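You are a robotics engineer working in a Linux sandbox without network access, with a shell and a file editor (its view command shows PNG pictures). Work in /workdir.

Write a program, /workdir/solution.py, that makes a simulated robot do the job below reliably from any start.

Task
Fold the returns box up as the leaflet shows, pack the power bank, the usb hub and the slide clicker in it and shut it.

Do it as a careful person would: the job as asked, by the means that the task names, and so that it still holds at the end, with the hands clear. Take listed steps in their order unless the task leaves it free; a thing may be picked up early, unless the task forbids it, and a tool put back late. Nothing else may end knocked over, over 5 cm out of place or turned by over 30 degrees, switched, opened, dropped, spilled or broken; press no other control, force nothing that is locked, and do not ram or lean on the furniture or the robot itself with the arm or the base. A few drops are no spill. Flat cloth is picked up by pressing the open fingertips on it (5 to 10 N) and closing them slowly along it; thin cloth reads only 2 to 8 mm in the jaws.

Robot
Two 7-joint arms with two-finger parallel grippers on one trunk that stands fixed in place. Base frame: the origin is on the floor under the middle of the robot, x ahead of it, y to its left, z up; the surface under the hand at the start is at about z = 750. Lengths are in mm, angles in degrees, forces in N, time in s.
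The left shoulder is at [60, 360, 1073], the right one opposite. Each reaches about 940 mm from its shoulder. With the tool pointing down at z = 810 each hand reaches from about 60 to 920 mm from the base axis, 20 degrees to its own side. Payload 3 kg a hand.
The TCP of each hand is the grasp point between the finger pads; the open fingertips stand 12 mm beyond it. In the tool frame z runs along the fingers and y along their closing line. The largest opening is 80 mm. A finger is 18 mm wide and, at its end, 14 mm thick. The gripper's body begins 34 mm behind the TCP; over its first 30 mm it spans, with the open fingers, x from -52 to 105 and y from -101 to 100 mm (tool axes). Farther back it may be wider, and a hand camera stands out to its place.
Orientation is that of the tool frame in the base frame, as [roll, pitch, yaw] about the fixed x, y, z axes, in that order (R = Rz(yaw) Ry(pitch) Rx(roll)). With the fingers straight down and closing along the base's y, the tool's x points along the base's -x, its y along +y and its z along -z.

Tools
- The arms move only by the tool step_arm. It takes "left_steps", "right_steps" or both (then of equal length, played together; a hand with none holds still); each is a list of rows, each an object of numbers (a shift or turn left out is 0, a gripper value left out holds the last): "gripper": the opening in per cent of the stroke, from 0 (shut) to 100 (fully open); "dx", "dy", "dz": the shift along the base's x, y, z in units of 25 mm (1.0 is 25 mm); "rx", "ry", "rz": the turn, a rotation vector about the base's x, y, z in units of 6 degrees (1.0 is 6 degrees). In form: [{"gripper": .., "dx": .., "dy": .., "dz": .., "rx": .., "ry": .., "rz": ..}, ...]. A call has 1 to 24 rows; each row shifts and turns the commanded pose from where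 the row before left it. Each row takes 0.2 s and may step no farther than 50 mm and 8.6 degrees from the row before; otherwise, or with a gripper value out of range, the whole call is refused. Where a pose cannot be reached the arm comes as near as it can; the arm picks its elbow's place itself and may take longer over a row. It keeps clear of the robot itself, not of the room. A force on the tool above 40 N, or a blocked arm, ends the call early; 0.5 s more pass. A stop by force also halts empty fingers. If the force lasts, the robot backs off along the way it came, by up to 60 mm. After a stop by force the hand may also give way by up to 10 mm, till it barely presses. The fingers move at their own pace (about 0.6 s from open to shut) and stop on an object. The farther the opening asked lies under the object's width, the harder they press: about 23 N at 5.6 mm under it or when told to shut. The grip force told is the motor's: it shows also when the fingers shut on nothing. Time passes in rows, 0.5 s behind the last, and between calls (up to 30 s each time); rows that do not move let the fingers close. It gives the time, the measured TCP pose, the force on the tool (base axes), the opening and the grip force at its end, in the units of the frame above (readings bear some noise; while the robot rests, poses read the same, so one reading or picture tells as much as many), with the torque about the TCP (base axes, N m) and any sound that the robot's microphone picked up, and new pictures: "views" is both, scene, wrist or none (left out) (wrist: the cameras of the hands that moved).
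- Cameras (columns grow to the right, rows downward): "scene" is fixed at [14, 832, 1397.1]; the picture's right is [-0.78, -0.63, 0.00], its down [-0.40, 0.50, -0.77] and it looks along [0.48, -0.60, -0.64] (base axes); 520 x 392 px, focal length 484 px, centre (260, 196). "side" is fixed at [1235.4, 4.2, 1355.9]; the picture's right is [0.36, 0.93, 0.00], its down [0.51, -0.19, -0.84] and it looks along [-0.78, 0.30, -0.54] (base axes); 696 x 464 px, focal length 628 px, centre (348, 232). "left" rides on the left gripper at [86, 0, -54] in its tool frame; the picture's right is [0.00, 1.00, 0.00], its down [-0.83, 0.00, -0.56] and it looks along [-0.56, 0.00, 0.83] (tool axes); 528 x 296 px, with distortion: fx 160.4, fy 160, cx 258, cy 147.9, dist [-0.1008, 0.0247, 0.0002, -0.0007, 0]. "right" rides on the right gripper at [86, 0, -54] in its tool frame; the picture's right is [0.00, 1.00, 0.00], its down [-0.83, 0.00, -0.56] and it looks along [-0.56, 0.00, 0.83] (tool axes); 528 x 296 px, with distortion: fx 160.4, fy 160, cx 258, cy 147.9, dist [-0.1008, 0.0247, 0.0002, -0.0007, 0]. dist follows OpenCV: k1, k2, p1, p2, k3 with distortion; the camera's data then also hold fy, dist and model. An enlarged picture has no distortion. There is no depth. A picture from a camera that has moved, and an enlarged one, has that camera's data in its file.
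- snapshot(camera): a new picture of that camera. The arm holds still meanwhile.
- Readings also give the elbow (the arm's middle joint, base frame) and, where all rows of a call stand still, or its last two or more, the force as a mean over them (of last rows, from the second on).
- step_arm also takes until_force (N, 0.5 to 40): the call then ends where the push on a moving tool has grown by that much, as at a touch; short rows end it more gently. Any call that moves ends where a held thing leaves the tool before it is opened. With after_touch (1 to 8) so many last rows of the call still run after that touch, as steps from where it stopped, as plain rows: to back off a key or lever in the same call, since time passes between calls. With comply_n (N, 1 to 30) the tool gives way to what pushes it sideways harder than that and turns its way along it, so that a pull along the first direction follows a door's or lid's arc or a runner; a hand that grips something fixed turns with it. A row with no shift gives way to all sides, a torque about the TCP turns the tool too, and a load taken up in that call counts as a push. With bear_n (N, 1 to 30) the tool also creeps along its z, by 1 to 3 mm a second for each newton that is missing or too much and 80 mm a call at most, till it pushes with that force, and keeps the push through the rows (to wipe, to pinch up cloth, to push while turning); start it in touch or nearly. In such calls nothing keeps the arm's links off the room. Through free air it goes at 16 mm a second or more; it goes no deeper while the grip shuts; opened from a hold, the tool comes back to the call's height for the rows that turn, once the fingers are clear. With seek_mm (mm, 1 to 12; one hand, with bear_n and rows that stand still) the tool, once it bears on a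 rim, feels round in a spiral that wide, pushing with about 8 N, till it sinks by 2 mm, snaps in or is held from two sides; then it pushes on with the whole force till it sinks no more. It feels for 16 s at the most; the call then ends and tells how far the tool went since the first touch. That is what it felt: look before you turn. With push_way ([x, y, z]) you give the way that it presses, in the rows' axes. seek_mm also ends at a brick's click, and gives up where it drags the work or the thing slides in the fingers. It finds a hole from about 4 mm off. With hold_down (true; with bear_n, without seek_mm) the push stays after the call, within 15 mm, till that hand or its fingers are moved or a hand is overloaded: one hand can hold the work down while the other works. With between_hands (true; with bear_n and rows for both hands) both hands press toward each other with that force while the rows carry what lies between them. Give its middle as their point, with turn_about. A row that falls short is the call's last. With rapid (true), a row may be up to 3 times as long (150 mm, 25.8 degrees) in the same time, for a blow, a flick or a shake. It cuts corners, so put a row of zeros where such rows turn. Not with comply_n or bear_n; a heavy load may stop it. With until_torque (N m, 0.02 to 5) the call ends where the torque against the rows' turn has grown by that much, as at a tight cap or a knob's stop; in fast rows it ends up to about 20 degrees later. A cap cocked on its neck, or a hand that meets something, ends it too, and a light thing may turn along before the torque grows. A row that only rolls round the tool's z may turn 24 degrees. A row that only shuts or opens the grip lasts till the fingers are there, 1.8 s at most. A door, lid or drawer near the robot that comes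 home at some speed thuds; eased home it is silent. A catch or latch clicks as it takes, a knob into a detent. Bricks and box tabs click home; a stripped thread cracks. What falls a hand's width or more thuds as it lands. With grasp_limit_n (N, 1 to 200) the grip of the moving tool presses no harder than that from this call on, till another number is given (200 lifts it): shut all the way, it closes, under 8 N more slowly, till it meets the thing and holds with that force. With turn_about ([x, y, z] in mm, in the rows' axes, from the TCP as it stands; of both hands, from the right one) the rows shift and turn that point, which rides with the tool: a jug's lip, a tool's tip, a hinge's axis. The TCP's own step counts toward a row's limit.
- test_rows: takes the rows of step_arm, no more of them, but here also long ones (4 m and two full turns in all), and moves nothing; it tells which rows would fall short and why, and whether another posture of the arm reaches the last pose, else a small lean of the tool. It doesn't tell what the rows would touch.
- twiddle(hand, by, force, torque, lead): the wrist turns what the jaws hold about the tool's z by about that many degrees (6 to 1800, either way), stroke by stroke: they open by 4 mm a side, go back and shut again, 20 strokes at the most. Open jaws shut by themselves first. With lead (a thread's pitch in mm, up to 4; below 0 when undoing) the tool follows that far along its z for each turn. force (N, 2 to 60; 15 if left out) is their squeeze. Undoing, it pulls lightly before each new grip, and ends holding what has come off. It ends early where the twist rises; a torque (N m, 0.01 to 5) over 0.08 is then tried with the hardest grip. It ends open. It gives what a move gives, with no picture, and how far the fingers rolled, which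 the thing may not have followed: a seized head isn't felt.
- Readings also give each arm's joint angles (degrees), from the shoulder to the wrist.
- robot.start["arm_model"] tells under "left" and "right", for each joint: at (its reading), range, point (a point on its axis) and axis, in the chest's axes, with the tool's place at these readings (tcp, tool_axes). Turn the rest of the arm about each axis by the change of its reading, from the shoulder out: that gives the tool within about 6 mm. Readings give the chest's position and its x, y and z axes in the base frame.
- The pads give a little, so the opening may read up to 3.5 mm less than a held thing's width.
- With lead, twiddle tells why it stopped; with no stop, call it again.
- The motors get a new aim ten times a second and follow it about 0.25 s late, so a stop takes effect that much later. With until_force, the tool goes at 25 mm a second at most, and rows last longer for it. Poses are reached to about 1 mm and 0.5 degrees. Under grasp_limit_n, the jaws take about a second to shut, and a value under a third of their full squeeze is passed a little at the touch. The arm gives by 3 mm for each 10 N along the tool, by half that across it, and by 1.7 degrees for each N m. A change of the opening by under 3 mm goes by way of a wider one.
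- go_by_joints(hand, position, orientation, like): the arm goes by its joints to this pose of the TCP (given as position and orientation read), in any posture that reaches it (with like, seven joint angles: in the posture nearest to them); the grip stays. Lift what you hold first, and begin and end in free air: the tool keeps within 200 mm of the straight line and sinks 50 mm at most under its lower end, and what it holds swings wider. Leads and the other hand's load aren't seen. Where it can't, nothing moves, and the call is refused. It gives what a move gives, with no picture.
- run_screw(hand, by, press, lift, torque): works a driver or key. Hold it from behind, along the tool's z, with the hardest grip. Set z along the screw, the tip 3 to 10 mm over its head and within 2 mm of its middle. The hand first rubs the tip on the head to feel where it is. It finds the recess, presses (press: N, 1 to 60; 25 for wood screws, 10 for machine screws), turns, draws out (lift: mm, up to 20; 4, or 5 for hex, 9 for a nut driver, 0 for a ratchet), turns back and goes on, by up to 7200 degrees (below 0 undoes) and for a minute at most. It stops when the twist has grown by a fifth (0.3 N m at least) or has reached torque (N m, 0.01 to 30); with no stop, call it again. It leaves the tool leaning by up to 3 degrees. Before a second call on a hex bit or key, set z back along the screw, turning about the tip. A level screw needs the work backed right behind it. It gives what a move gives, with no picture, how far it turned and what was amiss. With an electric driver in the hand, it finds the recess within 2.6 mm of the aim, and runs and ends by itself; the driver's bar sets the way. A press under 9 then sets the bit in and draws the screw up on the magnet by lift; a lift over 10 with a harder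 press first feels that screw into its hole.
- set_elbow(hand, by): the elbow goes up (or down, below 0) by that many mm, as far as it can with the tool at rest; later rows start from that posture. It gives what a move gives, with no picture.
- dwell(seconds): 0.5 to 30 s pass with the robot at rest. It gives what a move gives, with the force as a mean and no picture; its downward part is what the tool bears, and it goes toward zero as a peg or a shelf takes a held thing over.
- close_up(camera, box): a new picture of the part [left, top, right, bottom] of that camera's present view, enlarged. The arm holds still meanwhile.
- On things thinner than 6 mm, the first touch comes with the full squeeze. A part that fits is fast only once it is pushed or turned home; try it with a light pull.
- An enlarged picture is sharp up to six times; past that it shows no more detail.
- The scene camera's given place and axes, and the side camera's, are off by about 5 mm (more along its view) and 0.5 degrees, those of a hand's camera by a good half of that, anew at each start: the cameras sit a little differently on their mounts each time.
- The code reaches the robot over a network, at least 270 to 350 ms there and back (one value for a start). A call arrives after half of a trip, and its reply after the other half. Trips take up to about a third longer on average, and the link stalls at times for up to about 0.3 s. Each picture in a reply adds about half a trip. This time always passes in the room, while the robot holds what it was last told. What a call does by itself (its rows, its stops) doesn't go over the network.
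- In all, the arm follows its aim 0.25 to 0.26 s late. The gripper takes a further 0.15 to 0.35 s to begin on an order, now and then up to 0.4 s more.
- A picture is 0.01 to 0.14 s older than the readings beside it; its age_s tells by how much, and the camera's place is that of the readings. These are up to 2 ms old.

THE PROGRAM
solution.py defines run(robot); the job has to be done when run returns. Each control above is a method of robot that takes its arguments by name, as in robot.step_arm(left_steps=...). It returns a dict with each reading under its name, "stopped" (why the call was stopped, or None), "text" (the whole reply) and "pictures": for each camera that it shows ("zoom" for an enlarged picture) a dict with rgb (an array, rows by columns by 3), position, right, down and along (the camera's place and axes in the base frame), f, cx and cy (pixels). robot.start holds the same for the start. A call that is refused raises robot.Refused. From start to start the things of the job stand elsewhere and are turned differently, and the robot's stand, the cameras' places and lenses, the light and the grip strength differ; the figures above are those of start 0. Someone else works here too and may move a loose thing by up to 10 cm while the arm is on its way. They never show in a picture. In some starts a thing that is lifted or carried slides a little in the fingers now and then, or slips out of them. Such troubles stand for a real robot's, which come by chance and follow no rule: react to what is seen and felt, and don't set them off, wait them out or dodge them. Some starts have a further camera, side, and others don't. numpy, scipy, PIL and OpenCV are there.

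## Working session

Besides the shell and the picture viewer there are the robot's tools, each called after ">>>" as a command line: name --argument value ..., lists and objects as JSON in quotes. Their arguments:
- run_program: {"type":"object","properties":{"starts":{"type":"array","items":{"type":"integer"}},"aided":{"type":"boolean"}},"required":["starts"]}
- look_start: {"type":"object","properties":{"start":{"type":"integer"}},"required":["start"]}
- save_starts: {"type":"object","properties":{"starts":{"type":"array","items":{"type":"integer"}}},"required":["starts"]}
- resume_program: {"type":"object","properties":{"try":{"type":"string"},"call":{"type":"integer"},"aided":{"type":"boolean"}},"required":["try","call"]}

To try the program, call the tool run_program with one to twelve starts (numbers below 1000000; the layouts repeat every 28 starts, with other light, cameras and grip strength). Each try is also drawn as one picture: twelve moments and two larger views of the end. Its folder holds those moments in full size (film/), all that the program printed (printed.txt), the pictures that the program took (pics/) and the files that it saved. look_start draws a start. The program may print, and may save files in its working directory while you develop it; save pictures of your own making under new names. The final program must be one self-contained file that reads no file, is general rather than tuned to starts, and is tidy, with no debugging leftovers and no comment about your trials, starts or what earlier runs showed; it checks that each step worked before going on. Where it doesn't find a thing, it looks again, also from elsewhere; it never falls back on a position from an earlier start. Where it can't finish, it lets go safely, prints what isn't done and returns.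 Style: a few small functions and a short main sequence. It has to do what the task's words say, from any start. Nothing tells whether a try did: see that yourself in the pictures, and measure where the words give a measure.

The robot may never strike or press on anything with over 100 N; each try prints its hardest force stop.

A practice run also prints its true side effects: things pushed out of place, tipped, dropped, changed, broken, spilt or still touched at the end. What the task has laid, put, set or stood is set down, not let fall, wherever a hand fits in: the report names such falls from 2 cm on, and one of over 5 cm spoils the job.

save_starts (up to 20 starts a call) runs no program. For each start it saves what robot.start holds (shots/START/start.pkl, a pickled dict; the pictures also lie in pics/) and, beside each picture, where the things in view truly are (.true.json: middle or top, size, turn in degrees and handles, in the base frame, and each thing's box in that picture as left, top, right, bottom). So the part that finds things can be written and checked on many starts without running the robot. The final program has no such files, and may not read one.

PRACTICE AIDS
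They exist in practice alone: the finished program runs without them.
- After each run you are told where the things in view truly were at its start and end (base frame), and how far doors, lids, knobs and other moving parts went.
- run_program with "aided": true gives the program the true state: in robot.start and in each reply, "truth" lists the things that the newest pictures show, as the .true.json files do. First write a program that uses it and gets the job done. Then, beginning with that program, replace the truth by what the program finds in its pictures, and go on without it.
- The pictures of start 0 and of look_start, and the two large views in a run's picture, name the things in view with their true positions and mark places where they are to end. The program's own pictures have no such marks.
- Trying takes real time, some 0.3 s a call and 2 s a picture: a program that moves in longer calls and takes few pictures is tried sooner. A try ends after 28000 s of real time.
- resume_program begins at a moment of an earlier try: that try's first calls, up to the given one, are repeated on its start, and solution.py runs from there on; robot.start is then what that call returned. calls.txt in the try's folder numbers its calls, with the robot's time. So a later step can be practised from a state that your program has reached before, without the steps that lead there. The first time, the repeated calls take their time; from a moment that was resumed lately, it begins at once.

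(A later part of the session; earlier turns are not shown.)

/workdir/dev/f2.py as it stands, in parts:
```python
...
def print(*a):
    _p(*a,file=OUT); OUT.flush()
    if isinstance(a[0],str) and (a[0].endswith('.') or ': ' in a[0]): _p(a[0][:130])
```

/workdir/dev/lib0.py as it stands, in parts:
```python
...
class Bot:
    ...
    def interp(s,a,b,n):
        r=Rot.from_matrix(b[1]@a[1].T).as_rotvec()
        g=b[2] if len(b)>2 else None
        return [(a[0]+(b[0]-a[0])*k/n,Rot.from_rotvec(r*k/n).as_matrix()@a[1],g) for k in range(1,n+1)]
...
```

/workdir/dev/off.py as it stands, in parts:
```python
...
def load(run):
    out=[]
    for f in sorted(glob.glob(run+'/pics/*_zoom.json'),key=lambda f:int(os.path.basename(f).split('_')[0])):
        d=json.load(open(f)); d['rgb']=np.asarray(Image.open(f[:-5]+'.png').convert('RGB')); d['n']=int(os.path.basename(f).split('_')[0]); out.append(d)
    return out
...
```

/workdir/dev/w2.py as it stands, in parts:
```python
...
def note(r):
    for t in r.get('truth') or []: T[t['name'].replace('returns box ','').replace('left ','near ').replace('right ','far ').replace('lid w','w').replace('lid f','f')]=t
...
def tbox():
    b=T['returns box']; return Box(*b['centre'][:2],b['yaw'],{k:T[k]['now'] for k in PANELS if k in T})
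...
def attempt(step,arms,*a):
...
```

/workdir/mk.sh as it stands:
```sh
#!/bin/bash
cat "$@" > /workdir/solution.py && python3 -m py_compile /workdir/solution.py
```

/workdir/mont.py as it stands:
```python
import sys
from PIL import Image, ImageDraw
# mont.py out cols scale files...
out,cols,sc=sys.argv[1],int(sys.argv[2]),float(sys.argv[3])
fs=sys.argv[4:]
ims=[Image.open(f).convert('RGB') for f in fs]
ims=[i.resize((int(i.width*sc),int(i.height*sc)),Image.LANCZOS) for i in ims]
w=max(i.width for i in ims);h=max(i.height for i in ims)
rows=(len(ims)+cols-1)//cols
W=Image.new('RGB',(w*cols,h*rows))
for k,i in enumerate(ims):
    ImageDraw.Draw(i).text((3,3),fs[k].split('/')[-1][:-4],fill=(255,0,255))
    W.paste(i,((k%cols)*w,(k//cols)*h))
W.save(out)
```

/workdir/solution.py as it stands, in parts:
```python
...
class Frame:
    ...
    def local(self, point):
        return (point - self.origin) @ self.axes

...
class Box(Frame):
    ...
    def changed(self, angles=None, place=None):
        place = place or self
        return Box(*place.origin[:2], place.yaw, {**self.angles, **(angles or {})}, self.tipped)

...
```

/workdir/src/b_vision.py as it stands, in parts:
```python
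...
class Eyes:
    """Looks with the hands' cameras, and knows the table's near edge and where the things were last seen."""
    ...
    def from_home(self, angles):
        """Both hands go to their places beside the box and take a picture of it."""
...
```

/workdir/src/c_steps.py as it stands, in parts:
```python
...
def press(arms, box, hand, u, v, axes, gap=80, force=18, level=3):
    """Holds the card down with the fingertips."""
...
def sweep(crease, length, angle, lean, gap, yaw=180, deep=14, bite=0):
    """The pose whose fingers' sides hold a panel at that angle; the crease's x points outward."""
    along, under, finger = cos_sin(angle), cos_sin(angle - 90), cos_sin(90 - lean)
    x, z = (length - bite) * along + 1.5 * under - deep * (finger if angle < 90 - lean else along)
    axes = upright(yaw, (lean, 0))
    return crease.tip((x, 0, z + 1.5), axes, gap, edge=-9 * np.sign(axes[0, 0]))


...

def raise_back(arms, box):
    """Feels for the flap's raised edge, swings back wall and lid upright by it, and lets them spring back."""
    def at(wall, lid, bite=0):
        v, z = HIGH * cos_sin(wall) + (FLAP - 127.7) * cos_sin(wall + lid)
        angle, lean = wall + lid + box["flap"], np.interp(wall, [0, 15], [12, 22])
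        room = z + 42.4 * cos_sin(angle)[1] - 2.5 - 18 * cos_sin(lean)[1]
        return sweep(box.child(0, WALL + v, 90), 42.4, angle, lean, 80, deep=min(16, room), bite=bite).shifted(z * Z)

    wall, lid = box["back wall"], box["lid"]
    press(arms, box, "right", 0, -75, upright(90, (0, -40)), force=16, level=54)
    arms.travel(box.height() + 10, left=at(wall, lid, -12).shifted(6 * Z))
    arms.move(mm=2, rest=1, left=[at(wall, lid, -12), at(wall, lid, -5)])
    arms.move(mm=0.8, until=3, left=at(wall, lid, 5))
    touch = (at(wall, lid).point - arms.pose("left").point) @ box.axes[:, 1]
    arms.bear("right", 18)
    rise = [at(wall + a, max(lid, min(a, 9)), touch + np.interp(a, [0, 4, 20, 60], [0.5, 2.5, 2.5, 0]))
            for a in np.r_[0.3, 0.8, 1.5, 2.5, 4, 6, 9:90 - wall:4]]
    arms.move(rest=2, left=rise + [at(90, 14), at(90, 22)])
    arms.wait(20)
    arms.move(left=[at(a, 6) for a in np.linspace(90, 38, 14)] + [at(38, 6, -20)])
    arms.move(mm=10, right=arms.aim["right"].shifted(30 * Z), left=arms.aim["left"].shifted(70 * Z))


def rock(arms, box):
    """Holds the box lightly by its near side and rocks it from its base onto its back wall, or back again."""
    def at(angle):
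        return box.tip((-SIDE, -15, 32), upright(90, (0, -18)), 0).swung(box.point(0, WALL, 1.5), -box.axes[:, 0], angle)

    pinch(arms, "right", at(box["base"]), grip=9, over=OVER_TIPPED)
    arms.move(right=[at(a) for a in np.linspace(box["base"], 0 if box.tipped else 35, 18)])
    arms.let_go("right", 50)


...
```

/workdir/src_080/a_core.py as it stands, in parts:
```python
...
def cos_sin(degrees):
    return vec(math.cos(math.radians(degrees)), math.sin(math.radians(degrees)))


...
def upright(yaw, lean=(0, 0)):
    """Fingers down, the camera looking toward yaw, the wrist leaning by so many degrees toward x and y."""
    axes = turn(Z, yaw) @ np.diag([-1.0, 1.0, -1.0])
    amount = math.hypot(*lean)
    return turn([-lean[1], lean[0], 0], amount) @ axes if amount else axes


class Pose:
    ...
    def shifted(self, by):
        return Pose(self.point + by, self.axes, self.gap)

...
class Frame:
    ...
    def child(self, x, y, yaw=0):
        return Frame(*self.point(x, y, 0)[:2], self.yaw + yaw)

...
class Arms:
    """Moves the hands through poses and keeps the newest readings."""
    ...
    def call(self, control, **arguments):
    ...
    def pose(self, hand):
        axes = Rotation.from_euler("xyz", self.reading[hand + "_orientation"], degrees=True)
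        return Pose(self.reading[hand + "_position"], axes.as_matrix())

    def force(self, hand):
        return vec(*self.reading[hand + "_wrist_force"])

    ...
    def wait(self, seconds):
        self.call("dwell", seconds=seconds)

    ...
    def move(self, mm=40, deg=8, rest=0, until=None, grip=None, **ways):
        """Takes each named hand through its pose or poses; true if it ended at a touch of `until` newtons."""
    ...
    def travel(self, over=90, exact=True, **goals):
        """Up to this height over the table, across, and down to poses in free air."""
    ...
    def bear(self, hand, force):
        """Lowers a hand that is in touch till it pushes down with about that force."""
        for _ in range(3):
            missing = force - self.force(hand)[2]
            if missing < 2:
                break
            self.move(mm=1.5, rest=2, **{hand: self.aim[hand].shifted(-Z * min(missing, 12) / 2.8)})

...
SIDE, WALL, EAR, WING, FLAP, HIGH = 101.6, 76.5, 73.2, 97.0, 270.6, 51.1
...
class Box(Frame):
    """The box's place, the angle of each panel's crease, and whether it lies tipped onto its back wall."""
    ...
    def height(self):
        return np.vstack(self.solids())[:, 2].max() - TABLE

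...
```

View /workdir/runs/080_start1053/film.png

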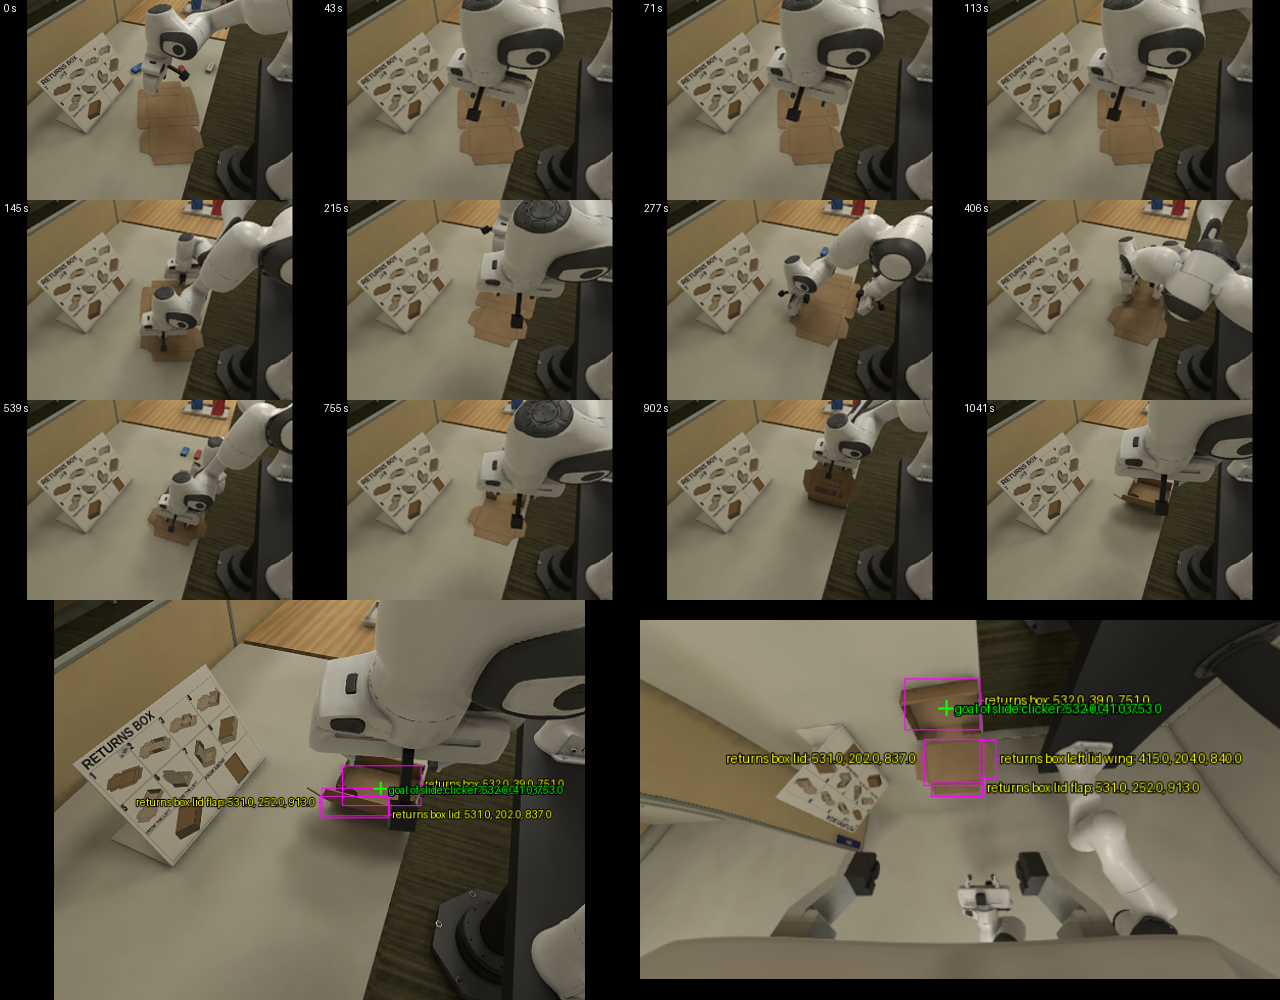

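```bash
cd /workdir && cat runs/080_start1053/printed.txt; tail -75 runs/080_start1053/calls.txt | awk '{printf "%s:%s:%s ", $1,$2,$4}'; echo; P=runs/080_start1053/pics; python3 mont.py v/m.png 4 0.6 $(ls $P/*_zoom.png | tail -12)
```

```text
fold_up: the box could not be rocked over
Not done: the box is not folded up, not packed, not shut.
293:841.1:step_arm 294:844.8:step_arm 295:845.8:go_by_joints 296:847.0:go_by_joints 297:847.3:close_up 298:847.9:close_up 299:852.6:step_arm 300:853.7:step_arm 301:856.5:step_arm 302:858.2:step_arm 303:861.8:step_arm 304:862.8:step_arm 305:865.3:step_arm 306:868.5:step_arm 307:870.4:step_arm 308:872.0:step_arm 309:873.5:step_arm 310:879.2:step_arm 311:881.4:step_arm 312:902.3:dwell 313:907.1:step_arm 314:910.0:step_arm 315:914.3:step_arm 316:915.8:go_by_joints 317:917.1:go_by_joints 318:917.5:close_up 319:918.0:close_up 320:923.1:step_arm 321:924.2:step_arm 322:929.5:step_arm 323:933.9:step_arm 324:936.4:step_arm 325:937.9:step_arm 326:941.6:step_arm 327:942.8:go_by_joints 328:944.8:go_by_joints 329:945.1:close_up 330:945.7:close_up 331:951.5:step_arm 332:952.5:step_arm 333:957.8:step_arm 334:962.2:step_arm 335:964.6:step_arm 336:966.1:step_arm 337:969.7:step_arm 338:970.7:go_by_joints 339:972.6:go_by_joints 340:973.0:close_up 341:973.5:close_up 342:979.5:step_arm 343:980.7:step_arm 344:986.0:step_arm 345:990.4:step_arm 346:992.4:step_arm 347:993.9:step_arm 348:997.5:step_arm 349:998.6:go_by_joints 350:1000.5:go_by_joints 351:1000.9:close_up 352:1001.4:close_up 353:1007.6:step_arm 354:1008.7:step_arm 355:1013.9:step_arm 356:1018.4:step_arm 357:1020.9:step_arm 358:1022.3:step_arm 359:1025.9:step_arm 360:1027.0:go_by_joints 361:1028.9:go_by_joints 362:1029.2:close_up 363:1029.8:close_up 364:1033.2:step_arm 365:1036.2:step_arm 366:1037.8:step_arm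 367:1040.9:step_arm 
```

View /workdir/v/m.png

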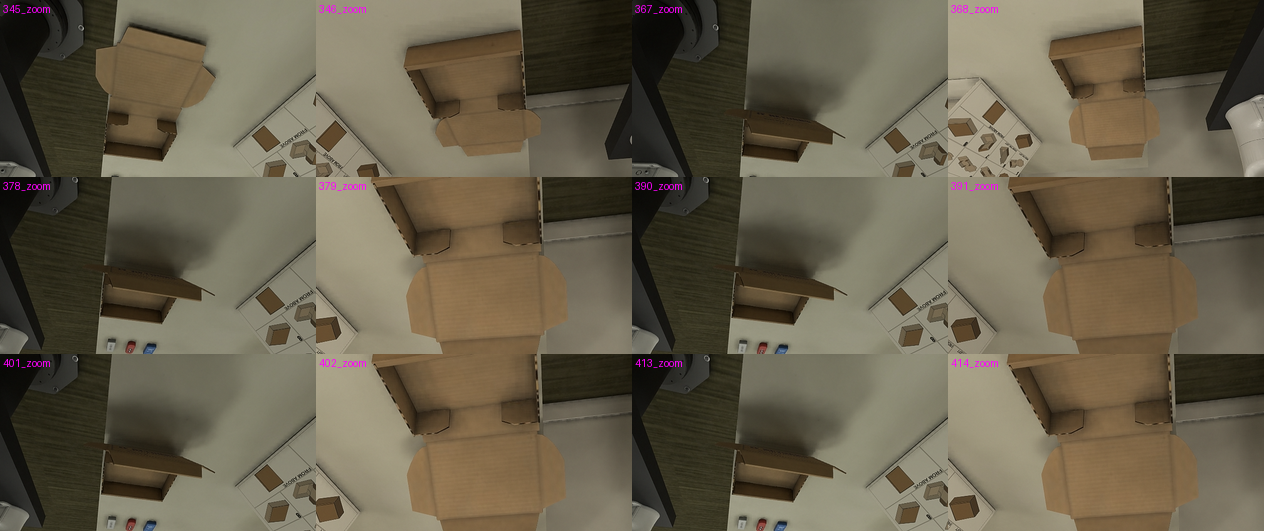

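```bash
cd /workdir && cat dev/r1.py; echo ------; cat dev/r2.py; echo -----; cat dev/x1.py | head -40; ls -t dev | head -8
```

```text
JOINTS=True
def resume(robot,edge):
    arms=Arms(robot); eyes=Eyes(arms); eyes.edge=edge; note(robot.start)
    for c in('scene','left','right'): arms.call('snapshot',camera=c)
    eyes.box=tbox()
    for it in ITEMS:
        if it.name in T: eyes.places[it.name]=Frame(*T[it.name]['centre'][:2],(T[it.name]['yaw']+30)%180-30)
    return arms,eyes
def tlook(arms,eyes):
    eyes.from_home({}); arms.call('snapshot',camera='scene'); eyes.box=b=tbox(); print('truth',N[0],b.origin[:2],b.yaw,{k:round(v) for k,v in b.angles.items() if abs(v)>3},arms.clicks,[np.round(arms.reading[h+'_joint angles']).tolist() for h in HANDS])
------
def run(robot):
    arms,eyes=resume(robot,307)
    tlook(arms,eyes)
    attempt(roll_front,arms,eyes.box); tlook(arms,eyes)
    attempt(seat_tabs,arms,eyes.box); tlook(arms,eyes)
-----

def state(arms, tag=''):
    arms.call('snapshot', camera='scene')
    if 'side' in arms.robot.start['pictures']: arms.call('snapshot', camera='side')
    c = T['returns box']['centre']; tilt = math.degrees(math.asin(np.clip((c[2] - 751.5) / 76.5, -1, 1)))
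    b = tbox(); shift = b.axes[:, 1] * 76.5 * (1 - cos_sin(tilt)[0])
    box = Box(*(b.origin - shift)[:2], b.yaw, {**b.angles, 'base': tilt if tilt > 3 else 0})
    _p(tag, box.origin[:2], round(box.yaw, 1), 'tilt', round(tilt), 'bw', box['back wall'], 'lid', box['lid'], 'flap', box['flap'], 'F', arms.force('right'), arms.reading['right_wrist_torque'])
    return box

def run(robot):
    arms = Arms(robot); eyes = Eyes(arms); note(robot.start)
    for tilt in (42, 36, 32):
        box = state(arms, 'start'); eyes.box = box
        def at(angle):
            return box.tip((-SIDE, -15, 32), upright(90, (0, -18)), 0).swung(box.point(0, WALL, 1.5), -box.axes[:, 0], angle)
        if box.tipped():
            rock(arms, box, 0); box = state(arms, 'back'); eyes.box = box; eyes.from_home({})
        pinch(arms, "right", at(0), grip=9, over=OVER_TIPPED); state(arms, 'pinched')
        arms.move(right=[at(a) for a in np.linspace(0, tilt, 20)]); state(arms, f'rocked {tilt}')
        arms.move(rest=3, grip=HARD, right=arms.aim['right'].opened(50)); state(arms, 'opened')
        arms.move(mm=15, right=arms.aim['right'].shifted(45 * Z)); state(arms, 'up')
        eyes.from_home({'base': 44}); state(arms, 'home')
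off10.py
off9.py
off8.py
off7.py
off6.py
x1.py
o5.py
dry2.py
```

```bash
cd /workdir
cat > dev/x2.py <<'EOF'

def state(arms, tag='', cams=('scene', 'side', 'right')):
    fresh = {}
    for c in cams:
        if c == 'side' and 'side' not in SIDECAM: continue
        r = arms.call('snapshot', camera=c)
        for t in r.get('truth') or []: fresh[t['name']] = 1
    c = T['returns box']['centre']; tilt = math.degrees(math.asin(np.clip((c[2] - 751.5) / 76.5, -1, 1)))
    b = tbox(); shift = b.axes[:, 1] * 76.5 * (1 - cos_sin(tilt)[0])
    box = Box(*(b.origin - shift)[:2], b.yaw, b.angles, tilt > 15)
    _p(tag, N[0], box.origin[:2], round(box.yaw, 1), 'tilt', round(tilt), 'bw', box['back wall'], '' if 'returns box back wall' in fresh else '?', 'lid', box['lid'], 'flap', box['flap'],
       'ears', box['near back ear'], box['far back ear'], 'sides', box['near side'], box['far side'], 'FL', arms.force('left'), 'FR', arms.force('right'))
    return box

SIDECAM = []
def begin(robot):
    arms = Arms(robot); eyes = Eyes(arms); note(robot.start)
    try: arms.call('snapshot', camera='side'); SIDECAM.append('side')
    except Trouble: pass
    eyes.box = state(arms, 'start', ('scene', 'left', 'right'))
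    return arms, eyes

def chunked(arms, size, hand):
    old = arms.move
    def mv(*a, **k):
        way = k.get(hand)
        if isinstance(way, list) and len(way) > 10:
            for i in range(0, len(way), size):
                old(*a, **{**k, hand: way[i:i + size]}); state(arms, ' part')
            return False
        return old(*a, **k)
    arms.move = mv
    return old
EOF
cat > dev/x3.py <<'EOF'

def run(robot):
    arms, eyes = begin(robot)
    old = chunked(arms, 4, 'left')
    attempt(raise_back, arms, eyes.box); arms.move = old
    eyes.from_home({'back wall': 44}); eyes.box = state(arms, 'home', ('scene', 'left', 'right'))
    old = chunked(arms, 6, 'right')
    attempt(rock, arms, eyes.box); arms.move = old
    state(arms, 'let go')
    eyes.from_home({}); eyes.box = state(arms, 'home', ('scene', 'left', 'right'))
EOF
./mk.sh src/*.py dev/w2.py dev/x2.py dev/x3.py
```

```text
(no output)
```

>>> resume_program --try "080_start1053" --call 298 --aided true

```text
start 1053: the program crashed; ended at 843 s after 4 calls; force stops 0; side effects: none; picture: runs/081_start1053/film.png
truly, at the start (base frame, mm): returns box middle [621.0, 165.0, 751.0], turned 25.0 degrees; power bank middle [887.0, -57.0, 760.0], turned -21.0 degrees; returns box inside top [620.0, 167.0, 753.0], turned 25.0 degrees; usb hub middle [468.0, -227.0, 759.0], turned -97.0 degrees; slide clicker middle [618.0, -130.0, 760.0], turned -143.0 degrees; returns box back wall middle [578.0, 258.0, 751.0], turned to -0.0 degrees (shut 90.0, open 0.0); returns box right back ear middle [694.0, 311.0, 751.0], turned to 0.0 degrees (shut 90.0, open 0.0); returns box lid middle [538.0, 346.0, 751.0], turned to -0.0 degrees (shut 90.0, open 0.0); returns box right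 lid wing middle [642.0, 398.0, 751.0], turned to 0.0 degrees (shut 90.0, open 0.0); returns box right side middle [737.0, 219.0, 751.0], turned to 0.0 degrees (shut 90.0, open 0.0); returns box left back ear middle [463.0, 205.0, 751.0], turned to 0.0 degrees (shut 90.0, open 0.0); returns box left front ear middle [549.0, 19.0, 751.0], turned to -0.0 degrees (shut 90.0, open 0.0); returns box left lid wing middle [431.0, 301.0, 751.0], turned to 0.0 degrees (shut 90.0, open 0.0); returns box lid flap middle [499.0, 430.0, 751.0], turned to -0.0 degrees (shut 90.0, open 0.0); returns box left side middle [506.0, 112.0, 751.0], turned to 0.0 degrees (shut 90.0, open 0.0); returns box front wall middle [664.0, 72.0, 751.0], turned to -0.0 degrees (shut 90.0, open 0.0)
truly, at the end (base frame, mm): returns box middle [528.0, 40.0, 751.0], turned 0.0 degrees; power bank middle [664.0, -331.0, 760.0], turned 0.0 degrees; returns box inside top [528.0, 42.0, 753.0], turned 0.0 degrees; usb hub middle [488.0, -330.0, 759.0], turned -90.0 degrees; slide clicker middle [574.0, -331.0, 760.0], turned 180.0 degrees; returns box lid flap middle [527.0, 331.0, 758.0], turned to 17.8 degrees (shut 90.0, open 0.0); returns box wall top middle [529.0, -33.0, 803.0], turned to 85.5 degrees (shut 90.0, open 0.0); returns box left lid wing middle [411.0, 242.0, 752.0], turned to 0.2 degrees (shut 90.0, open 0.0); returns box lid middle [527.0, 240.0, 751.0], turned to -0.0 degrees (shut 90.0, open 0.0); returns box front wall middle [529.0, -36.0, 777.0], turned to 89.5 degrees (shut 90.0, open 0.0); returns box inner wall middle [529.0, -29.0, 778.0], turned to 93.6 degrees (shut 90.0, open 0.0)
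truly, parts that move: returns box back wall turns from 90 (shut) to 0 (open) degrees: -0 at the start, -2.6 to 8.8 on the way, 0.2 at the end; returns box right back ear turns from 90 (shut) to 0 (open) degrees: 0 at the start, -30.7 to 151 on the way, 89.7 at the end; returns box lid turns from 90 (shut) to 0 (open) degrees: -0 at the start, -0.2 to 3.9 on the way, -0 at the end; returns box right lid wing turns from 90 (shut) to 0 (open) degrees: 0 at the start, -0.1 to 37.3 on the way, 15.8 at the end; returns box right side turns from 90 (shut) to 0 (open) degrees: 0 at the start, 0 to 147.4 on the way, 89.1 at the end; returns box left back ear turns from 90 (shut) to 0 (open) degrees: 0 at the start, -53 to 150.7 on the way, 89.1 at the end; returns box left front ear turns from 90 (shut) to 0 (open) degrees: -0 at the start, -53.1 to 150.8 on the way, 89.6 at the end; returns box left lid wing turns from 90 (shut) to 0 (open) degrees: 0 at the start, 0 to 0.2 on the way, 0.2 at the end
Traceback (most recent call last):
  File "solution.py", line 1378, in run
    arms, eyes = begin(robot)
                 ~~~~~^^^^^^^
  File "solution.py", line 1362, in begin
    eyes.box = state(arms, 'start', ('scene', 'left', 'right'))
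               ~~~~~^^^^^^^^^^^^^^^^^^^^^^^^^^^^^^^^^^^^^^^^^^^
  File "solution.py", line 1353, in state
    _p(tag, N[0], box.origin[:2], round(box.yaw, 1), 'tilt', round(tilt), 'bw', box['back wall'], '' if 'returns box back wall' in fresh else '?', 'lid', box['lid'], 'flap', box['flap'],
    ^^
NameError: name '_p' is not defined. Did you mean: 'np'?
```

```bash
cd /workdir && sed -i '1a _p = print' dev/x2.py && head -5 dev/x2.py && ./mk.sh src/*.py dev/w2.py dev/x2.py dev/x3.py
```

```text
_p = print
def state(arms, tag='', cams=('scene', 'side', 'right')):
    fresh = {}
    for c in cams:
```

>>> resume_program --try "080_start1053" --call 298 --aided true

```text
start 1053: the program ran to its end; ended at 977 s after 101 calls; force stops 0; side effects: none; picture: runs/082_start1053/film.png
truly, at the start (base frame, mm): returns box middle [621.0, 165.0, 751.0], turned 25.0 degrees; power bank middle [887.0, -57.0, 760.0], turned -21.0 degrees; returns box inside top [620.0, 167.0, 753.0], turned 25.0 degrees; usb hub middle [468.0, -227.0, 759.0], turned -97.0 degrees; slide clicker middle [618.0, -130.0, 760.0], turned -143.0 degrees; returns box back wall middle [578.0, 258.0, 751.0], turned to -0.0 degrees (shut 90.0, open 0.0); returns box right back ear middle [694.0, 311.0, 751.0], turned to 0.0 degrees (shut 90.0, open 0.0); returns box lid middle [538.0, 346.0, 751.0], turned to -0.0 degrees (shut 90.0, open 0.0); returns box right lid wing middle [642.0, 398.0, 751.0], turned to 0.0 degrees (shut 90.0, open 0.0); returns box right side middle [737.0, 219.0, 751.0], turned to 0.0 degrees (shut 90.0, open 0.0); returns box left back ear middle [463.0, 205.0, 751.0], turned to 0.0 degrees (shut 90.0, open 0.0); returns box left front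 ear middle [549.0, 19.0, 751.0], turned to -0.0 degrees (shut 90.0, open 0.0); returns box left lid wing middle [431.0, 301.0, 751.0], turned to 0.0 degrees (shut 90.0, open 0.0); returns box lid flap middle [499.0, 430.0, 751.0], turned to -0.0 degrees (shut 90.0, open 0.0); returns box left side middle [506.0, 112.0, 751.0], turned to 0.0 degrees (shut 90.0, open 0.0); returns box front wall middle [664.0, 72.0, 751.0], turned to -0.0 degrees (shut 90.0, open 0.0)
truly, at the end (base frame, mm): returns box middle [528.0, 58.0, 800.0], turned 0.0 degrees; power bank middle [664.0, -331.0, 760.0], turned 0.0 degrees; returns box inside top [528.0, 60.0, 800.0], turned 0.0 degrees; usb hub middle [488.0, -330.0, 759.0], turned -90.0 degrees; slide clicker middle [574.0, -331.0, 760.0], turned 180.0 degrees; returns box wall top middle [528.0, 33.0, 886.0], turned to 85.8 degrees (shut 90.0, open 0.0); returns box front wall middle [528.0, 15.0, 868.0], turned to 89.5 degrees (shut 90.0, open 0.0); returns box inner wall middle [528.0, 21.0, 864.0], turned to 93.4 degrees (shut 90.0, open 0.0); returns box lid flap middle [528.0, 329.0, 781.0], turned to 23.3 degrees (shut 90.0, open 0.0); returns box left lid wing middle [412.0, 243.0, 761.0], turned to 0.2 degrees (shut 90.0, open 0.0)
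truly, parts that move: returns box back wall turns from 90 (shut) to 0 (open) degrees: -0 at the start, -0 to 89.7 on the way, 39 at the end; returns box right back ear turns from 90 (shut) to 0 (open) degrees: 0 at the start, 0 to 89.6 on the way, 89.4 at the end; returns box lid turns from 90 (shut) to 0 (open) degrees: -0 at the start, -0 to 22.4 on the way, 7.4 at the end; returns box right lid wing turns from 90 (shut) to 0 (open) degrees: 0 at the start, 0 to 15.9 on the way, 15.9 at the end; returns box right side turns from 90 (shut) to 0 (open) degrees: 0 at the start, 0 to 89.1 on the way, 89 at the end; returns box left back ear turns from 90 (shut) to 0 (open) degrees: 0 at the start, 0 to 89.6 on the way, 89.4 at the end; returns box left front ear turns from 90 (shut) to 0 (open) degrees: -0 at the start, -0 to 89.6 on the way, 89.6 at the end; returns box left lid wing turns from 90 (shut) to 0 (open) degrees: 0 at the start, 0 to 0.2 on the way, 0.2 at the end
start 4 [528.  40.] 0.0 tilt 0 bw 0.0 ? lid -0.0 flap 17.8 ears 0.0 0.0 sides 0.0 0.0 FL [-0.5  0.   0.4] FR [0.7 0.8 0.2]
 part 19 [529.  40.] 0.0 tilt 0 bw -0.0 ? lid 0.2 flap 31.2 ears 89.1 89.3 sides 90.0 89.0 FL [-0.3  3.   0. ] FR [-3.9 -1.4 17.3]
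 part 23 [529.  40.] 0.0 tilt 0 bw -0.0 ? lid 9.9 flap 37.6 ears 89.1 89.2 sides 90.0 89.0 FL [1.1 2.9 0.7] FR [-2.9 -1.4 17.3]
 part 27 [529.  40.] 0.0 tilt 1 bw -0.0 ? lid 20.6 flap 30.7 ears 89.1 89.2 sides 90.0 89.1 FL [-0.2  1.7  1.3] FR [-4.1 -1.4 18.5]
 part 31 [529.  40.] 0.0 tilt 2 bw -0.0 ? lid 22.2 flap 29.1 ears 89.1 89.2 sides 90.0 89.1 FL [-0.1  0.9 -0.1] FR [-2.3 -2.9 17.7]
 part 35 [529.  40.] 0.0 tilt 1 bw -0.0 ? lid 22.4 flap 28.4 ears 89.1 89.2 sides 90.0 89.1 FL [-0.4  0.5 -0.1] FR [-2.  -1.7 17.5]
 part 39 [530.  40.] 0.0 tilt 0 bw 64.2  lid 22.1 flap 27.8 ears 89.1 89.2 sides 90.0 89.1 FL [-0.3  0.6 -0.4] FR [-1.2 -0.3 17.5]
 part 43 [530.  40.] 0.0 tilt 0 bw 82.4  lid 21.3 flap 27.4 ears 89.1 89.2 sides 90.0 89.1 FL [-0.4  0.8  1.3] FR [-1.9 -0.7 16.9]
 part 47 [530.  40.] 0.0 tilt 0 bw 89.5  lid 20.7 flap 27.1 ears 89.1 89.6 sides 90.0 89.1 FL [0.  0.1 0.4] FR [-0.6 -0.6 16.8]
 part 52 [530.  40.] 0.0 tilt 0 bw 71.0  lid 13.7 flap 24.6 ears 89.1 89.6 sides 90.0 89.0 FL [-0.5  0.4  0.5] FR [-0.6 -0.3 17.3]
 part 56 [530.  40.] 0.0 tilt 0 bw 71.0 ? lid 11.4 flap 24.1 ears 89.6 89.6 sides 90.0 89.0 FL [ 0.  -0.9  1.7] FR [-1.2 -1.6 17.1]
 part 60 [530.  40.] 0.0 tilt 0 bw 71.0 ? lid 9.1 flap 23.5 ears 89.6 89.6 sides 90.0 89.0 FL [-0.9 -0.2  0.7] FR [-1.  -0.3 18. ]
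 part 64 [530.  40.] 0.0 tilt 0 bw 71.0 ? lid 9.1 flap 23.5 ears 89.6 89.6 sides 90.0 89.0 FL [ 1.  -0.8 -0.2] FR [ 0.2 -2.1 16.1]
home 73 [529.  40.] 0.0 tilt 0 bw 43.5 ? lid 9.0 flap 23.5 ears 89.6 89.6 sides 90.0 89.0 FL [ 1.  -0.1  0.2] FR [-0.4 -0.1 -0.5]
 part 80 [529.   40.8] 0.0 tilt 10 bw 42.1  lid 8.8 flap 23.4 ears 89.6 89.6 sides 90.2 89.0 FL [-0.3  0.5 -0.4] FR [-0.7  0.2  0.4]
 part 84 [528.   41.1] 0.0 tilt 23 bw 40.5  lid 8.6 flap 23.4 ears 89.6 89.6 sides 90.2 89.0 FL [-0.4  0.   0.4] FR [-0.5  0.7 -1. ]
 part 88 [528.   40.4] 0.0 tilt 35 bw 39.7  lid 8.4 flap 23.4 ears 89.5 89.5 sides 90.2 89.0 FL [ 0.   0.1 -0.4] FR [-0.4 -0.6 -0.5]
let go 93 [528.   40.7] 0.0 tilt 39 bw 39.0  lid 7.4 flap 23.3 ears 89.4 89.4 sides 90.2 89.0 FL [ 1.1  0.2 -0.3] FR [-0.6 -0.2  0.5]
home 101 [528.   40.7] 0.0 tilt 39 bw 39.0 ? lid 7.4 flap 23.3 ears 89.4 89.4 sides 90.2 89.0 FL [-0.3 -0.4  0.3] FR [-0.8 -0.2  0.1]
```

```bash
cd /workdir && cp solution_080.py solution.py && cat > dev/off11.py <<'EOF'
import pickle,glob,sys,numpy as np
sys.path.insert(0,'/workdir')
import solution as S
np.set_printoptions(precision=1,suppress=True,linewidth=220)
for r in sorted(sum((glob.glob('runs/'+p+'*') for p in sys.argv[1:]),[])):
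    L=pickle.load(open(r+'/log.pkl','rb')); M=pickle.load(open(r+'/moves.pkl','rb'))
    for k,l in enumerate(L):
        if l['tag']!='raise_back': continue
        p=L[k-1]; o,yaw,ang=p['est']; T=p['T']; b=S.Box(*o[:2],yaw,ang)
        ms=[m for m in M if m[0]=='raise_back' and p['n']<m[1]<=l['n']]
        t=[m for m in ms if m[3].get('until_force')==3][0]
        i=[j for j,m in enumerate(ms) if m is t][0]
        pos=b.local(np.array(t[4]['left_position'])); pre=b.local(np.array(ms[i-1][4]['left_position']))
        hold=[m for m in ms if m[2]=='dwell'][0]
        print(r[5:],'est bw/lid/flap',np.array([ang['back wall'],ang['lid'],ang['flap']]),'true',T['flap']['now'],'ev',round((o-T['returns box']['centre'])[1],1),'pre',pre[1:],'touch',pos[1:],np.array(t[4]['left_wrist_force'])[1:],bool(t[4]['stopped']),
          '->',l['T']['back wall']['now'],l['T']['lid']['now'],l['T']['flap']['now'],'ear',T.get('near back ear',{}).get('now'),T.get('far back ear',{}).get('now'))
EOF
python3 dev/off11.py 078 079
for r in runs/080_*; do python3 - $r <<'EOF'
import sys
L=[l.split() for l in open(sys.argv[1]+'/calls.txt')]
L=[l for l in L if len(l)>=4 and l[0].isdigit()]
d=[i for i,l in enumerate(L) if l[3]=='dwell' and 20<float(l[1])-float(L[i-1][1])<22]
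i=d[4] if len(d)>4 else d[-1]
print(sys.argv[1],L[i][0],[round(float(L[j][1])-float(L[j-1][1]),1) for j in range(i-7,i+1)])
EOF
done
```

```text
078_start0 est bw/lid/flap [ 0.   0.  18.8] true 18.2 ev -1.1 pre [324.7  17.9] touch [322.5  17.2] [ 0.6 -0.6] True -> -0.1 7.3 23.9 ear 89.4 89.1
078_start3 est bw/lid/flap [ 0.   0.  16.7] true 17.5 ev 0.0 pre [326.1  18.3] touch [322.4  17. ] [-0.6 -0.1] True -> 44.0 8.2 23.1 ear 89.6 89.4
078_start7 est bw/lid/flap [ 0.   0.  18.5] true 17.6 ev 0.5 pre [324.9  18.6] touch [321.6  18.6] [ 0.3 -0.1] True -> 43.9 8.2 23.2 ear 89.1 90.2
078_start9 est bw/lid/flap [ 0.  0. 17.] true 17.6 ev 0.7 pre [328.6  17.8] touch [320.8  17.1] [-1.  -0.4] True -> -0.5 10.4 23.2 ear 88.9 89.9
079_start1 est bw/lid/flap [ 0.   0.  17.3] true 17.4 ev -0.8 pre [324.2  17.8] touch [322.4  17.3] [-0.9  0.6] True -> -0.0 12.7 23.0 ear 89.3 89.5
079_start10 est bw/lid/flap [ 0.   0.  17.5] true 17.5 ev 0.4 pre [325.9  17.6] touch [320.9  16. ] [0.8 0.2] True -> 44.0 7.4 23.1 ear 89.7 89.1
079_start11 est bw/lid/flap [ 0.   0.  18.1] true 17.8 ev 1.5 pre [325.7  18.6] touch [320.9  17.3] [0.3 0.5] True -> -0.0 8.0 23.5 ear 89.4 89.6
079_start14 est bw/lid/flap [ 0.   0.  17.7] true 17.9 ev 0.2 pre [325.5  17.5] touch [321.   16.9] [-0.2  0.3] True -> 43.6 8.6 23.5 ear 89.8 89.2
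079_start15 est bw/lid/flap [ 0.  0. 17.] true 17.3 ev 2.2 pre [327.1  18.3] touch [319.9  16.9] [0.4 0. ] True -> 43.8 6.9 23.0 ear 90.2 90.3
079_start16 est bw/lid/flap [ 0.   0.  17.3] true 18.0 ev 2.2 pre [327.2  17.8] touch [319.6  16.4] [-0.6 -1. ] True -> 43.8 7.2 23.7 ear 89.5 89.5
079_start2 est bw/lid/flap [ 0.   0.  17.1] true 17.9 ev -1.5 pre [326.8  20. ] touch [322.7  18.2] [-0.5  0.5] True -> -0.4 11.4 23.5 ear 89.8 89.8
079_start22 est bw/lid/flap [ 0.   0.  20.1] true 18.8 ev 1.6 pre [327.6  17.4] touch [318.9  14.8] [1.  0.1] True -> 44.0 7.2 24.7 ear 89.1 90.0
079_start4 est bw/lid/flap [ 0.  0. 18.] true 18.0 ev 1.6 pre [327.2  18.8] touch [319.6  16. ] [-0.4 -0.3] True -> 44.0 8.3 23.8 ear 89.7 88.9
079_start5 est bw/lid/flap [ 0.   0.  17.2] true 17.6 ev 0.2 pre [326.9  17.6] touch [321.2  16.3] [0.2 0.5] True -> -0.0 7.9 23.1 ear 89.2 89.9
079_start6 est bw/lid/flap [ 0.  0. 17.] true 17.6 ev -0.0 pre [326.6  17.1] touch [321.3  16.1] [1.4 0. ] True -> 0.0 9.5 23.3 ear 89.7 89.7
079_start8 est bw/lid/flap [ 0.   0.  16.1] true 17.9 ev 0.9 pre [326.3  16.8] touch [320.6  16.6] [ 0.  -0.5] True -> 44.0 6.8 23.6 ear 89.5 89.7
runs/080_start1048 314 [1.1, 2.5, 2.6, 1.9, 1.7, 5.7, 2.2, 20.9]
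runs/080_start1049 273 [1.0, 2.6, 2.8, 1.9, 1.5, 5.7, 2.2, 20.8]
runs/080_start1053 312 [2.5, 3.2, 1.9, 1.6, 1.5, 5.7, 2.2, 20.9]
runs/080_start1054 292 [1.1, 2.5, 3.0, 1.9, 1.6, 5.7, 2.2, 20.9]
runs/080_start1055 291 [1.0, 2.5, 3.3, 1.9, 1.6, 5.7, 2.4, 20.9]
runs/080_start1056 294 [1.1, 2.5, 3.1, 1.9, 1.9, 5.8, 2.3, 20.9]
runs/080_start1057 323 [1.0, 2.5, 3.7, 1.9, 1.8, 5.7, 3.0, 20.9]
runs/080_start1059 342 [1.1, 2.5, 2.7, 1.9, 1.7, 5.7, 2.3, 20.9]
runs/080_start1060 297 [2.4, 2.9, 1.8, 1.4, 1.4, 5.7, 2.3, 20.8]
runs/080_start1061 303 [2.5, 3.1, 1.9, 1.6, 1.5, 5.7, 2.3, 20.9]
runs/080_start1062 291 [1.1, 2.5, 2.0, 1.9, 1.7, 5.7, 2.2, 20.9]
runs/080_start1063 310 [2.5, 2.5, 1.9, 1.7, 1.4, 5.7, 2.3, 20.8]
```

```bash
cd /workdir && P=runs/080_start1055/pics; Q=runs/080_start1054/pics; python3 mont.py v/m.png 2 1.25 $P/540_zoom.png $P/541_zoom.png $(ls $Q/*_zoom.png | tail -4 | head -2); ls runs/080_start1055/film
```

```text
00_0s.png
01_37s.png
02_77s.png
03_125s.png
04_178s.png
05_265s.png
06_478s.png
07_675s.png
08_886s.png
09_1056s.png
10_1241s.png
11_1415s.png
```

View /workdir/v/m.png

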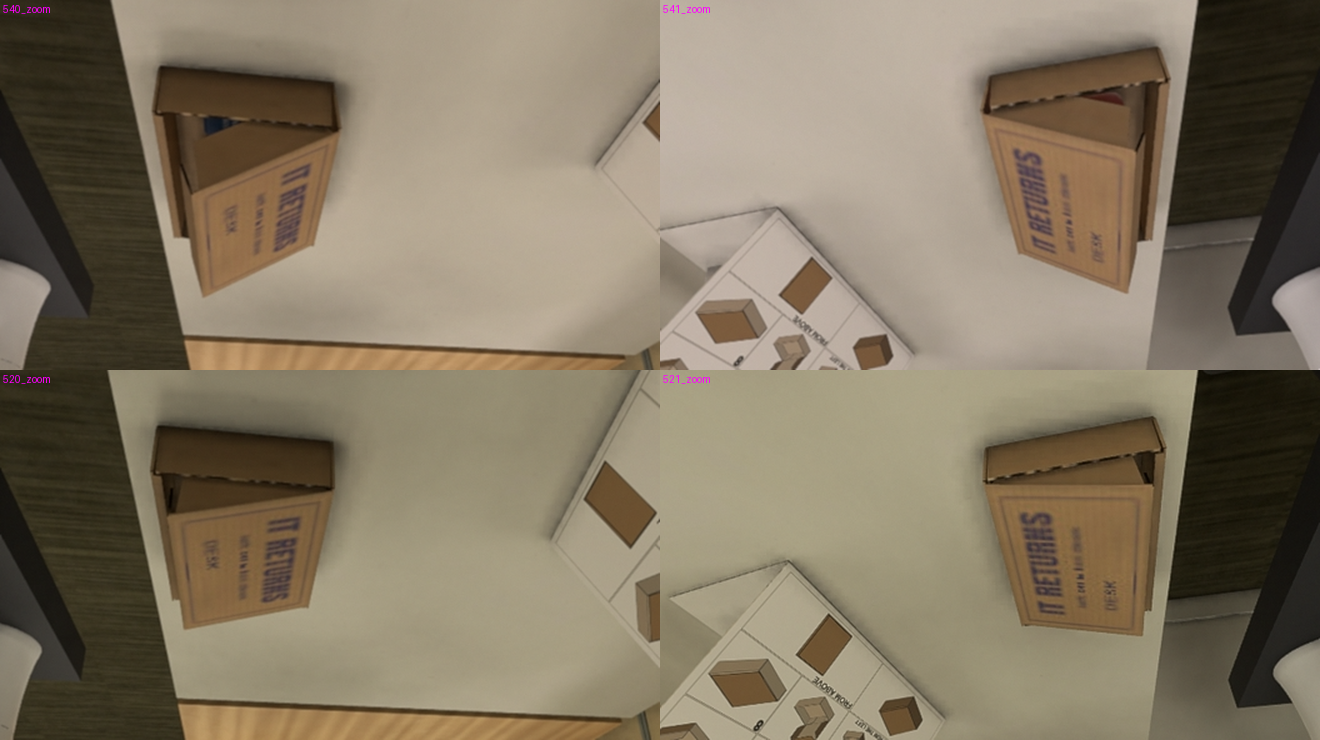

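```bash
cd /workdir && python3 - <<'EOF'
import re
p='src/c_steps.py'; s=open(p).read()
old=s[s.index('def raise_back'):s.index('def rock')]
new='''def raise_back(arms, box):
    """Feels for the flap's raised edge, swings back wall and lid upright by it, and lets them spring back."""
    def at(wall, lid, bite=0):
        v, z = HIGH * cos_sin(wall) + (FLAP - 127.7) * cos_sin(wall + lid)
        angle, lean = wall + lid + box["flap"], np.interp(wall, [0, 15], [12, 22])
        room = z + 42.4 * cos_sin(angle)[1] - 2.5 - 18 * cos_sin(lean)[1]
        deep = min(room, np.interp(wall, [20, 60], [7.5, 11.5]))
        return sweep(box.child(0, WALL + v, 90), 42.4, angle, lean, 80, deep=deep, bite=bite).shifted(z * Z)

    wall, lid = box["back wall"] - (6 if box["back wall"] > 15 else 0), box["lid"]
    press(arms, box, "right", 0, -75, upright(90, (0, -40)), force=16, level=54)
    arms.travel(box.height() + 10, left=at(wall, lid, -12).shifted(6 * Z))
    arms.move(mm=2, rest=1, left=[at(wall, lid, -12), at(wall, lid, -5)])
    arms.move(mm=0.8, until=3, left=at(wall, lid, 5))
    touch = (at(wall, lid).point - arms.pose("left").point) @ box.axes[:, 1]
    arms.bear("right", 18)
    rise = [at(wall + a, max(lid, min(a, 9)), touch + np.interp(a, [0, 4, 20, 60], [0.5, 2.5, 2.5, 0]))
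            for a in np.r_[0.3, 0.8, 1.5, 2.5, 4, 6, 9:90 - wall:4]]
    arms.move(rest=2, left=rise + [at(90, lid + 14), at(90, lid + 22)])
    arms.wait(25)
    arms.move(left=[at(a, lid + 6) for a in np.linspace(90, 38, 14)] + [at(38, lid + 6, -20)])
    arms.move(mm=10, right=arms.aim["right"].shifted(30 * Z), left=arms.aim["left"].shifted(70 * Z))


'''
open(p,'w').write(s.replace(old,new))
EOF
cat > dev/x3.py <<'EOF'

def run(robot):
    arms, eyes = begin(robot)
    old = chunked(arms, 4, 'left')
    attempt(raise_back, arms, eyes.box); arms.move = old
    eyes.from_home({'back wall': 44}); eyes.box = state(arms, 'home', ('scene', 'left', 'right'))
EOF
sed -i "s/_p(tag, N\[0\].*/_p(tag, N[0], 'tilt', round(tilt), 'bw', box['back wall'], '' if 'returns box back wall' in fresh else '?', 'lid', box['lid'], 'flap', box['flap'], 'FL', arms.force('left')[1:])/; /'ears', box/d" dev/x2.py
./mk.sh src/*.py dev/w2.py dev/x2.py dev/x3.py
```

```text
(no output)
```

>>> resume_program --try "080_start1053" --call 298 --aided true

```text
start 1053: the program ran to its end; ended at 946 s after 73 calls; force stops 0; side effects: none; picture: runs/083_start1053/film.png
truly, at the start (base frame, mm): returns box middle [621.0, 165.0, 751.0], turned 25.0 degrees; power bank middle [887.0, -57.0, 760.0], turned -21.0 degrees; returns box inside top [620.0, 167.0, 753.0], turned 25.0 degrees; usb hub middle [468.0, -227.0, 759.0], turned -97.0 degrees; slide clicker middle [618.0, -130.0, 760.0], turned -143.0 degrees; returns box back wall middle [578.0, 258.0, 751.0], turned to -0.0 degrees (shut 90.0, open 0.0); returns box right back ear middle [694.0, 311.0, 751.0], turned to 0.0 degrees (shut 90.0, open 0.0); returns box lid middle [538.0, 346.0, 751.0],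 turned to -0.0 degrees (shut 90.0, open 0.0); returns box right lid wing middle [642.0, 398.0, 751.0], turned to 0.0 degrees (shut 90.0, open 0.0); returns box right side middle [737.0, 219.0, 751.0], turned to 0.0 degrees (shut 90.0, open 0.0); returns box left back ear middle [463.0, 205.0, 751.0], turned to 0.0 degrees (shut 90.0, open 0.0); returns box left front ear middle [549.0, 19.0, 751.0], turned to -0.0 degrees (shut 90.0, open 0.0); returns box left lid wing middle [431.0, 301.0, 751.0], turned to 0.0 degrees (shut 90.0, open 0.0); returns box lid flap middle [499.0, 430.0, 751.0], turned to -0.0 degrees (shut 90.0, open 0.0); returns box left side middle [506.0, 112.0, 751.0], turned to 0.0 degrees (shut 90.0, open 0.0); returns box front wall middle [664.0, 72.0, 751.0], turned to -0.0 degrees (shut 90.0, open 0.0)
truly, at the end (base frame, mm): returns box middle [530.0, 41.0, 751.0], turned 0.0 degrees; power bank middle [664.0, -331.0, 760.0], turned 0.0 degrees; returns box inside top [530.0, 42.0, 753.0], turned 0.0 degrees; usb hub middle [488.0, -330.0, 759.0], turned -90.0 degrees; slide clicker middle [574.0, -331.0, 760.0], turned 180.0 degrees; returns box lid flap middle [528.0, 251.0, 917.0], turned to 23.4 degrees (shut 90.0, open 0.0); returns box left lid wing middle [412.0, 201.0, 844.0], turned to 0.2 degrees (shut 90.0, open 0.0); returns box lid middle [529.0, 200.0, 842.0], turned to 7.2 degrees (shut 90.0, open 0.0); returns box right lid wing middle [644.0, 198.0, 848.0], turned to 15.9 degrees (shut 90.0, open 0.0); returns box wall top middle [530.0, -33.0, 803.0], turned to 85.6 degrees (shut 90.0, open 0.0); returns box front wall middle [530.0, -36.0, 777.0], turned to 89.5 degrees (shut 90.0, open 0.0); returns box inner wall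 middle [530.0, -29.0, 778.0], turned to 93.5 degrees (shut 90.0, open 0.0)
truly, parts that move: returns box back wall turns from 90 (shut) to 0 (open) degrees: -0 at the start, -0.2 to 90.5 on the way, 43.4 at the end; returns box right back ear turns from 90 (shut) to 0 (open) degrees: 0 at the start, 0 to 90.1 on the way, 90.1 at the end; returns box lid turns from 90 (shut) to 0 (open) degrees: -0 at the start, -0 to 19.3 on the way, 7.2 at the end; returns box right lid wing turns from 90 (shut) to 0 (open) degrees: 0 at the start, 0 to 15.9 on the way, 15.9 at the end; returns box right side turns from 90 (shut) to 0 (open) degrees: 0 at the start, 0 to 89.1 on the way, 89 at the end; returns box left back ear turns from 90 (shut) to 0 (open) degrees: 0 at the start, 0 to 90.1 on the way, 90.1 at the end; returns box left front ear turns from 90 (shut) to 0 (open) degrees: -0 at the start, -0 to 89.6 on the way, 89.6 at the end; returns box left lid wing turns from 90 (shut) to 0 (open) degrees: 0 at the start, 0 to 0.2 on the way, 0.2 at the end
start 4 tilt 0 bw 0.0 ? lid -0.0 flap 17.8 FL [0.  0.4]
 part 19 tilt 0 bw -0.2 ? lid 2.0 flap 24.2 FL [1.7 0.4]
 part 23 tilt 0 bw -0.2 ? lid 9.6 flap 29.1 FL [1.5 0.1]
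 part 27 tilt 2 bw -0.2 ? lid 16.0 flap 31.5 FL [1.5 0.6]
 part 31 tilt 2 bw -0.2 ? lid 17.0 flap 29.2 FL [ 0.8 -0.5]
 part 35 tilt 2 bw -0.2 ? lid 17.1 flap 28.5 FL [1.7 0.5]
 part 39 tilt 2 bw 68.2  lid 16.6 flap 27.3 FL [ 1.9 -0.6]
 part 43 tilt 0 bw 87.5  lid 15.1 flap 26.9 FL [0.7 0.9]
 part 47 tilt 0 bw 90.5  lid 19.2 flap 28.0 FL [0.3 0.1]
 part 52 tilt 0 bw 72.5  lid 11.7 flap 24.9 FL [0. 0.]
 part 56 tilt 0 bw 72.5 ? lid 9.5 flap 24.1 FL [-0.3  0.2]
 part 60 tilt 0 bw 72.5 ? lid 7.3 flap 23.5 FL [ 0.  -1.2]
 part 64 tilt 0 bw 44.0  lid 7.3 flap 23.5 FL [-0.3  0.3]
home 73 tilt 0 bw 43.4 ? lid 7.2 flap 23.4 FL [ 0.3 -0.5]
```

```bash
cd /workdir && cat > dev/x3.py <<'EOF'

def run(robot):
    arms, eyes = begin(robot)
    def home(): eyes.from_home({'back wall': 44}); eyes.box = state(arms, 'home', ('scene', 'left', 'right'))
    OFF[0] = 8
    attempt(raise_back, arms, eyes.box); home()
    attempt(rock, arms, eyes.box); state(arms, 'rocked'); home()
    if eyes.box.tipped: attempt(rock, arms, eyes.box); home()
    OFF[0] = 0
    eyes.box = eyes.box.changed({'back wall': eyes.box['back wall'] + 4, 'lid': eyes.box['lid'] - 5})
    old = chunked(arms, 5, 'left')
    attempt(raise_back, arms, eyes.box); arms.move = old; home()
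    attempt(rock, arms, eyes.box); home()
OFF = [0]
EOF
./mk.sh src/*.py dev/w2.py dev/x2.py dev/x3.py; sed -i 's/^    touch = (at(wall, lid).point/    touch = OFF[0] + (at(wall, lid).point/' solution.py; grep -c "OFF\[0\] +" solution.py
```

```text
1
```

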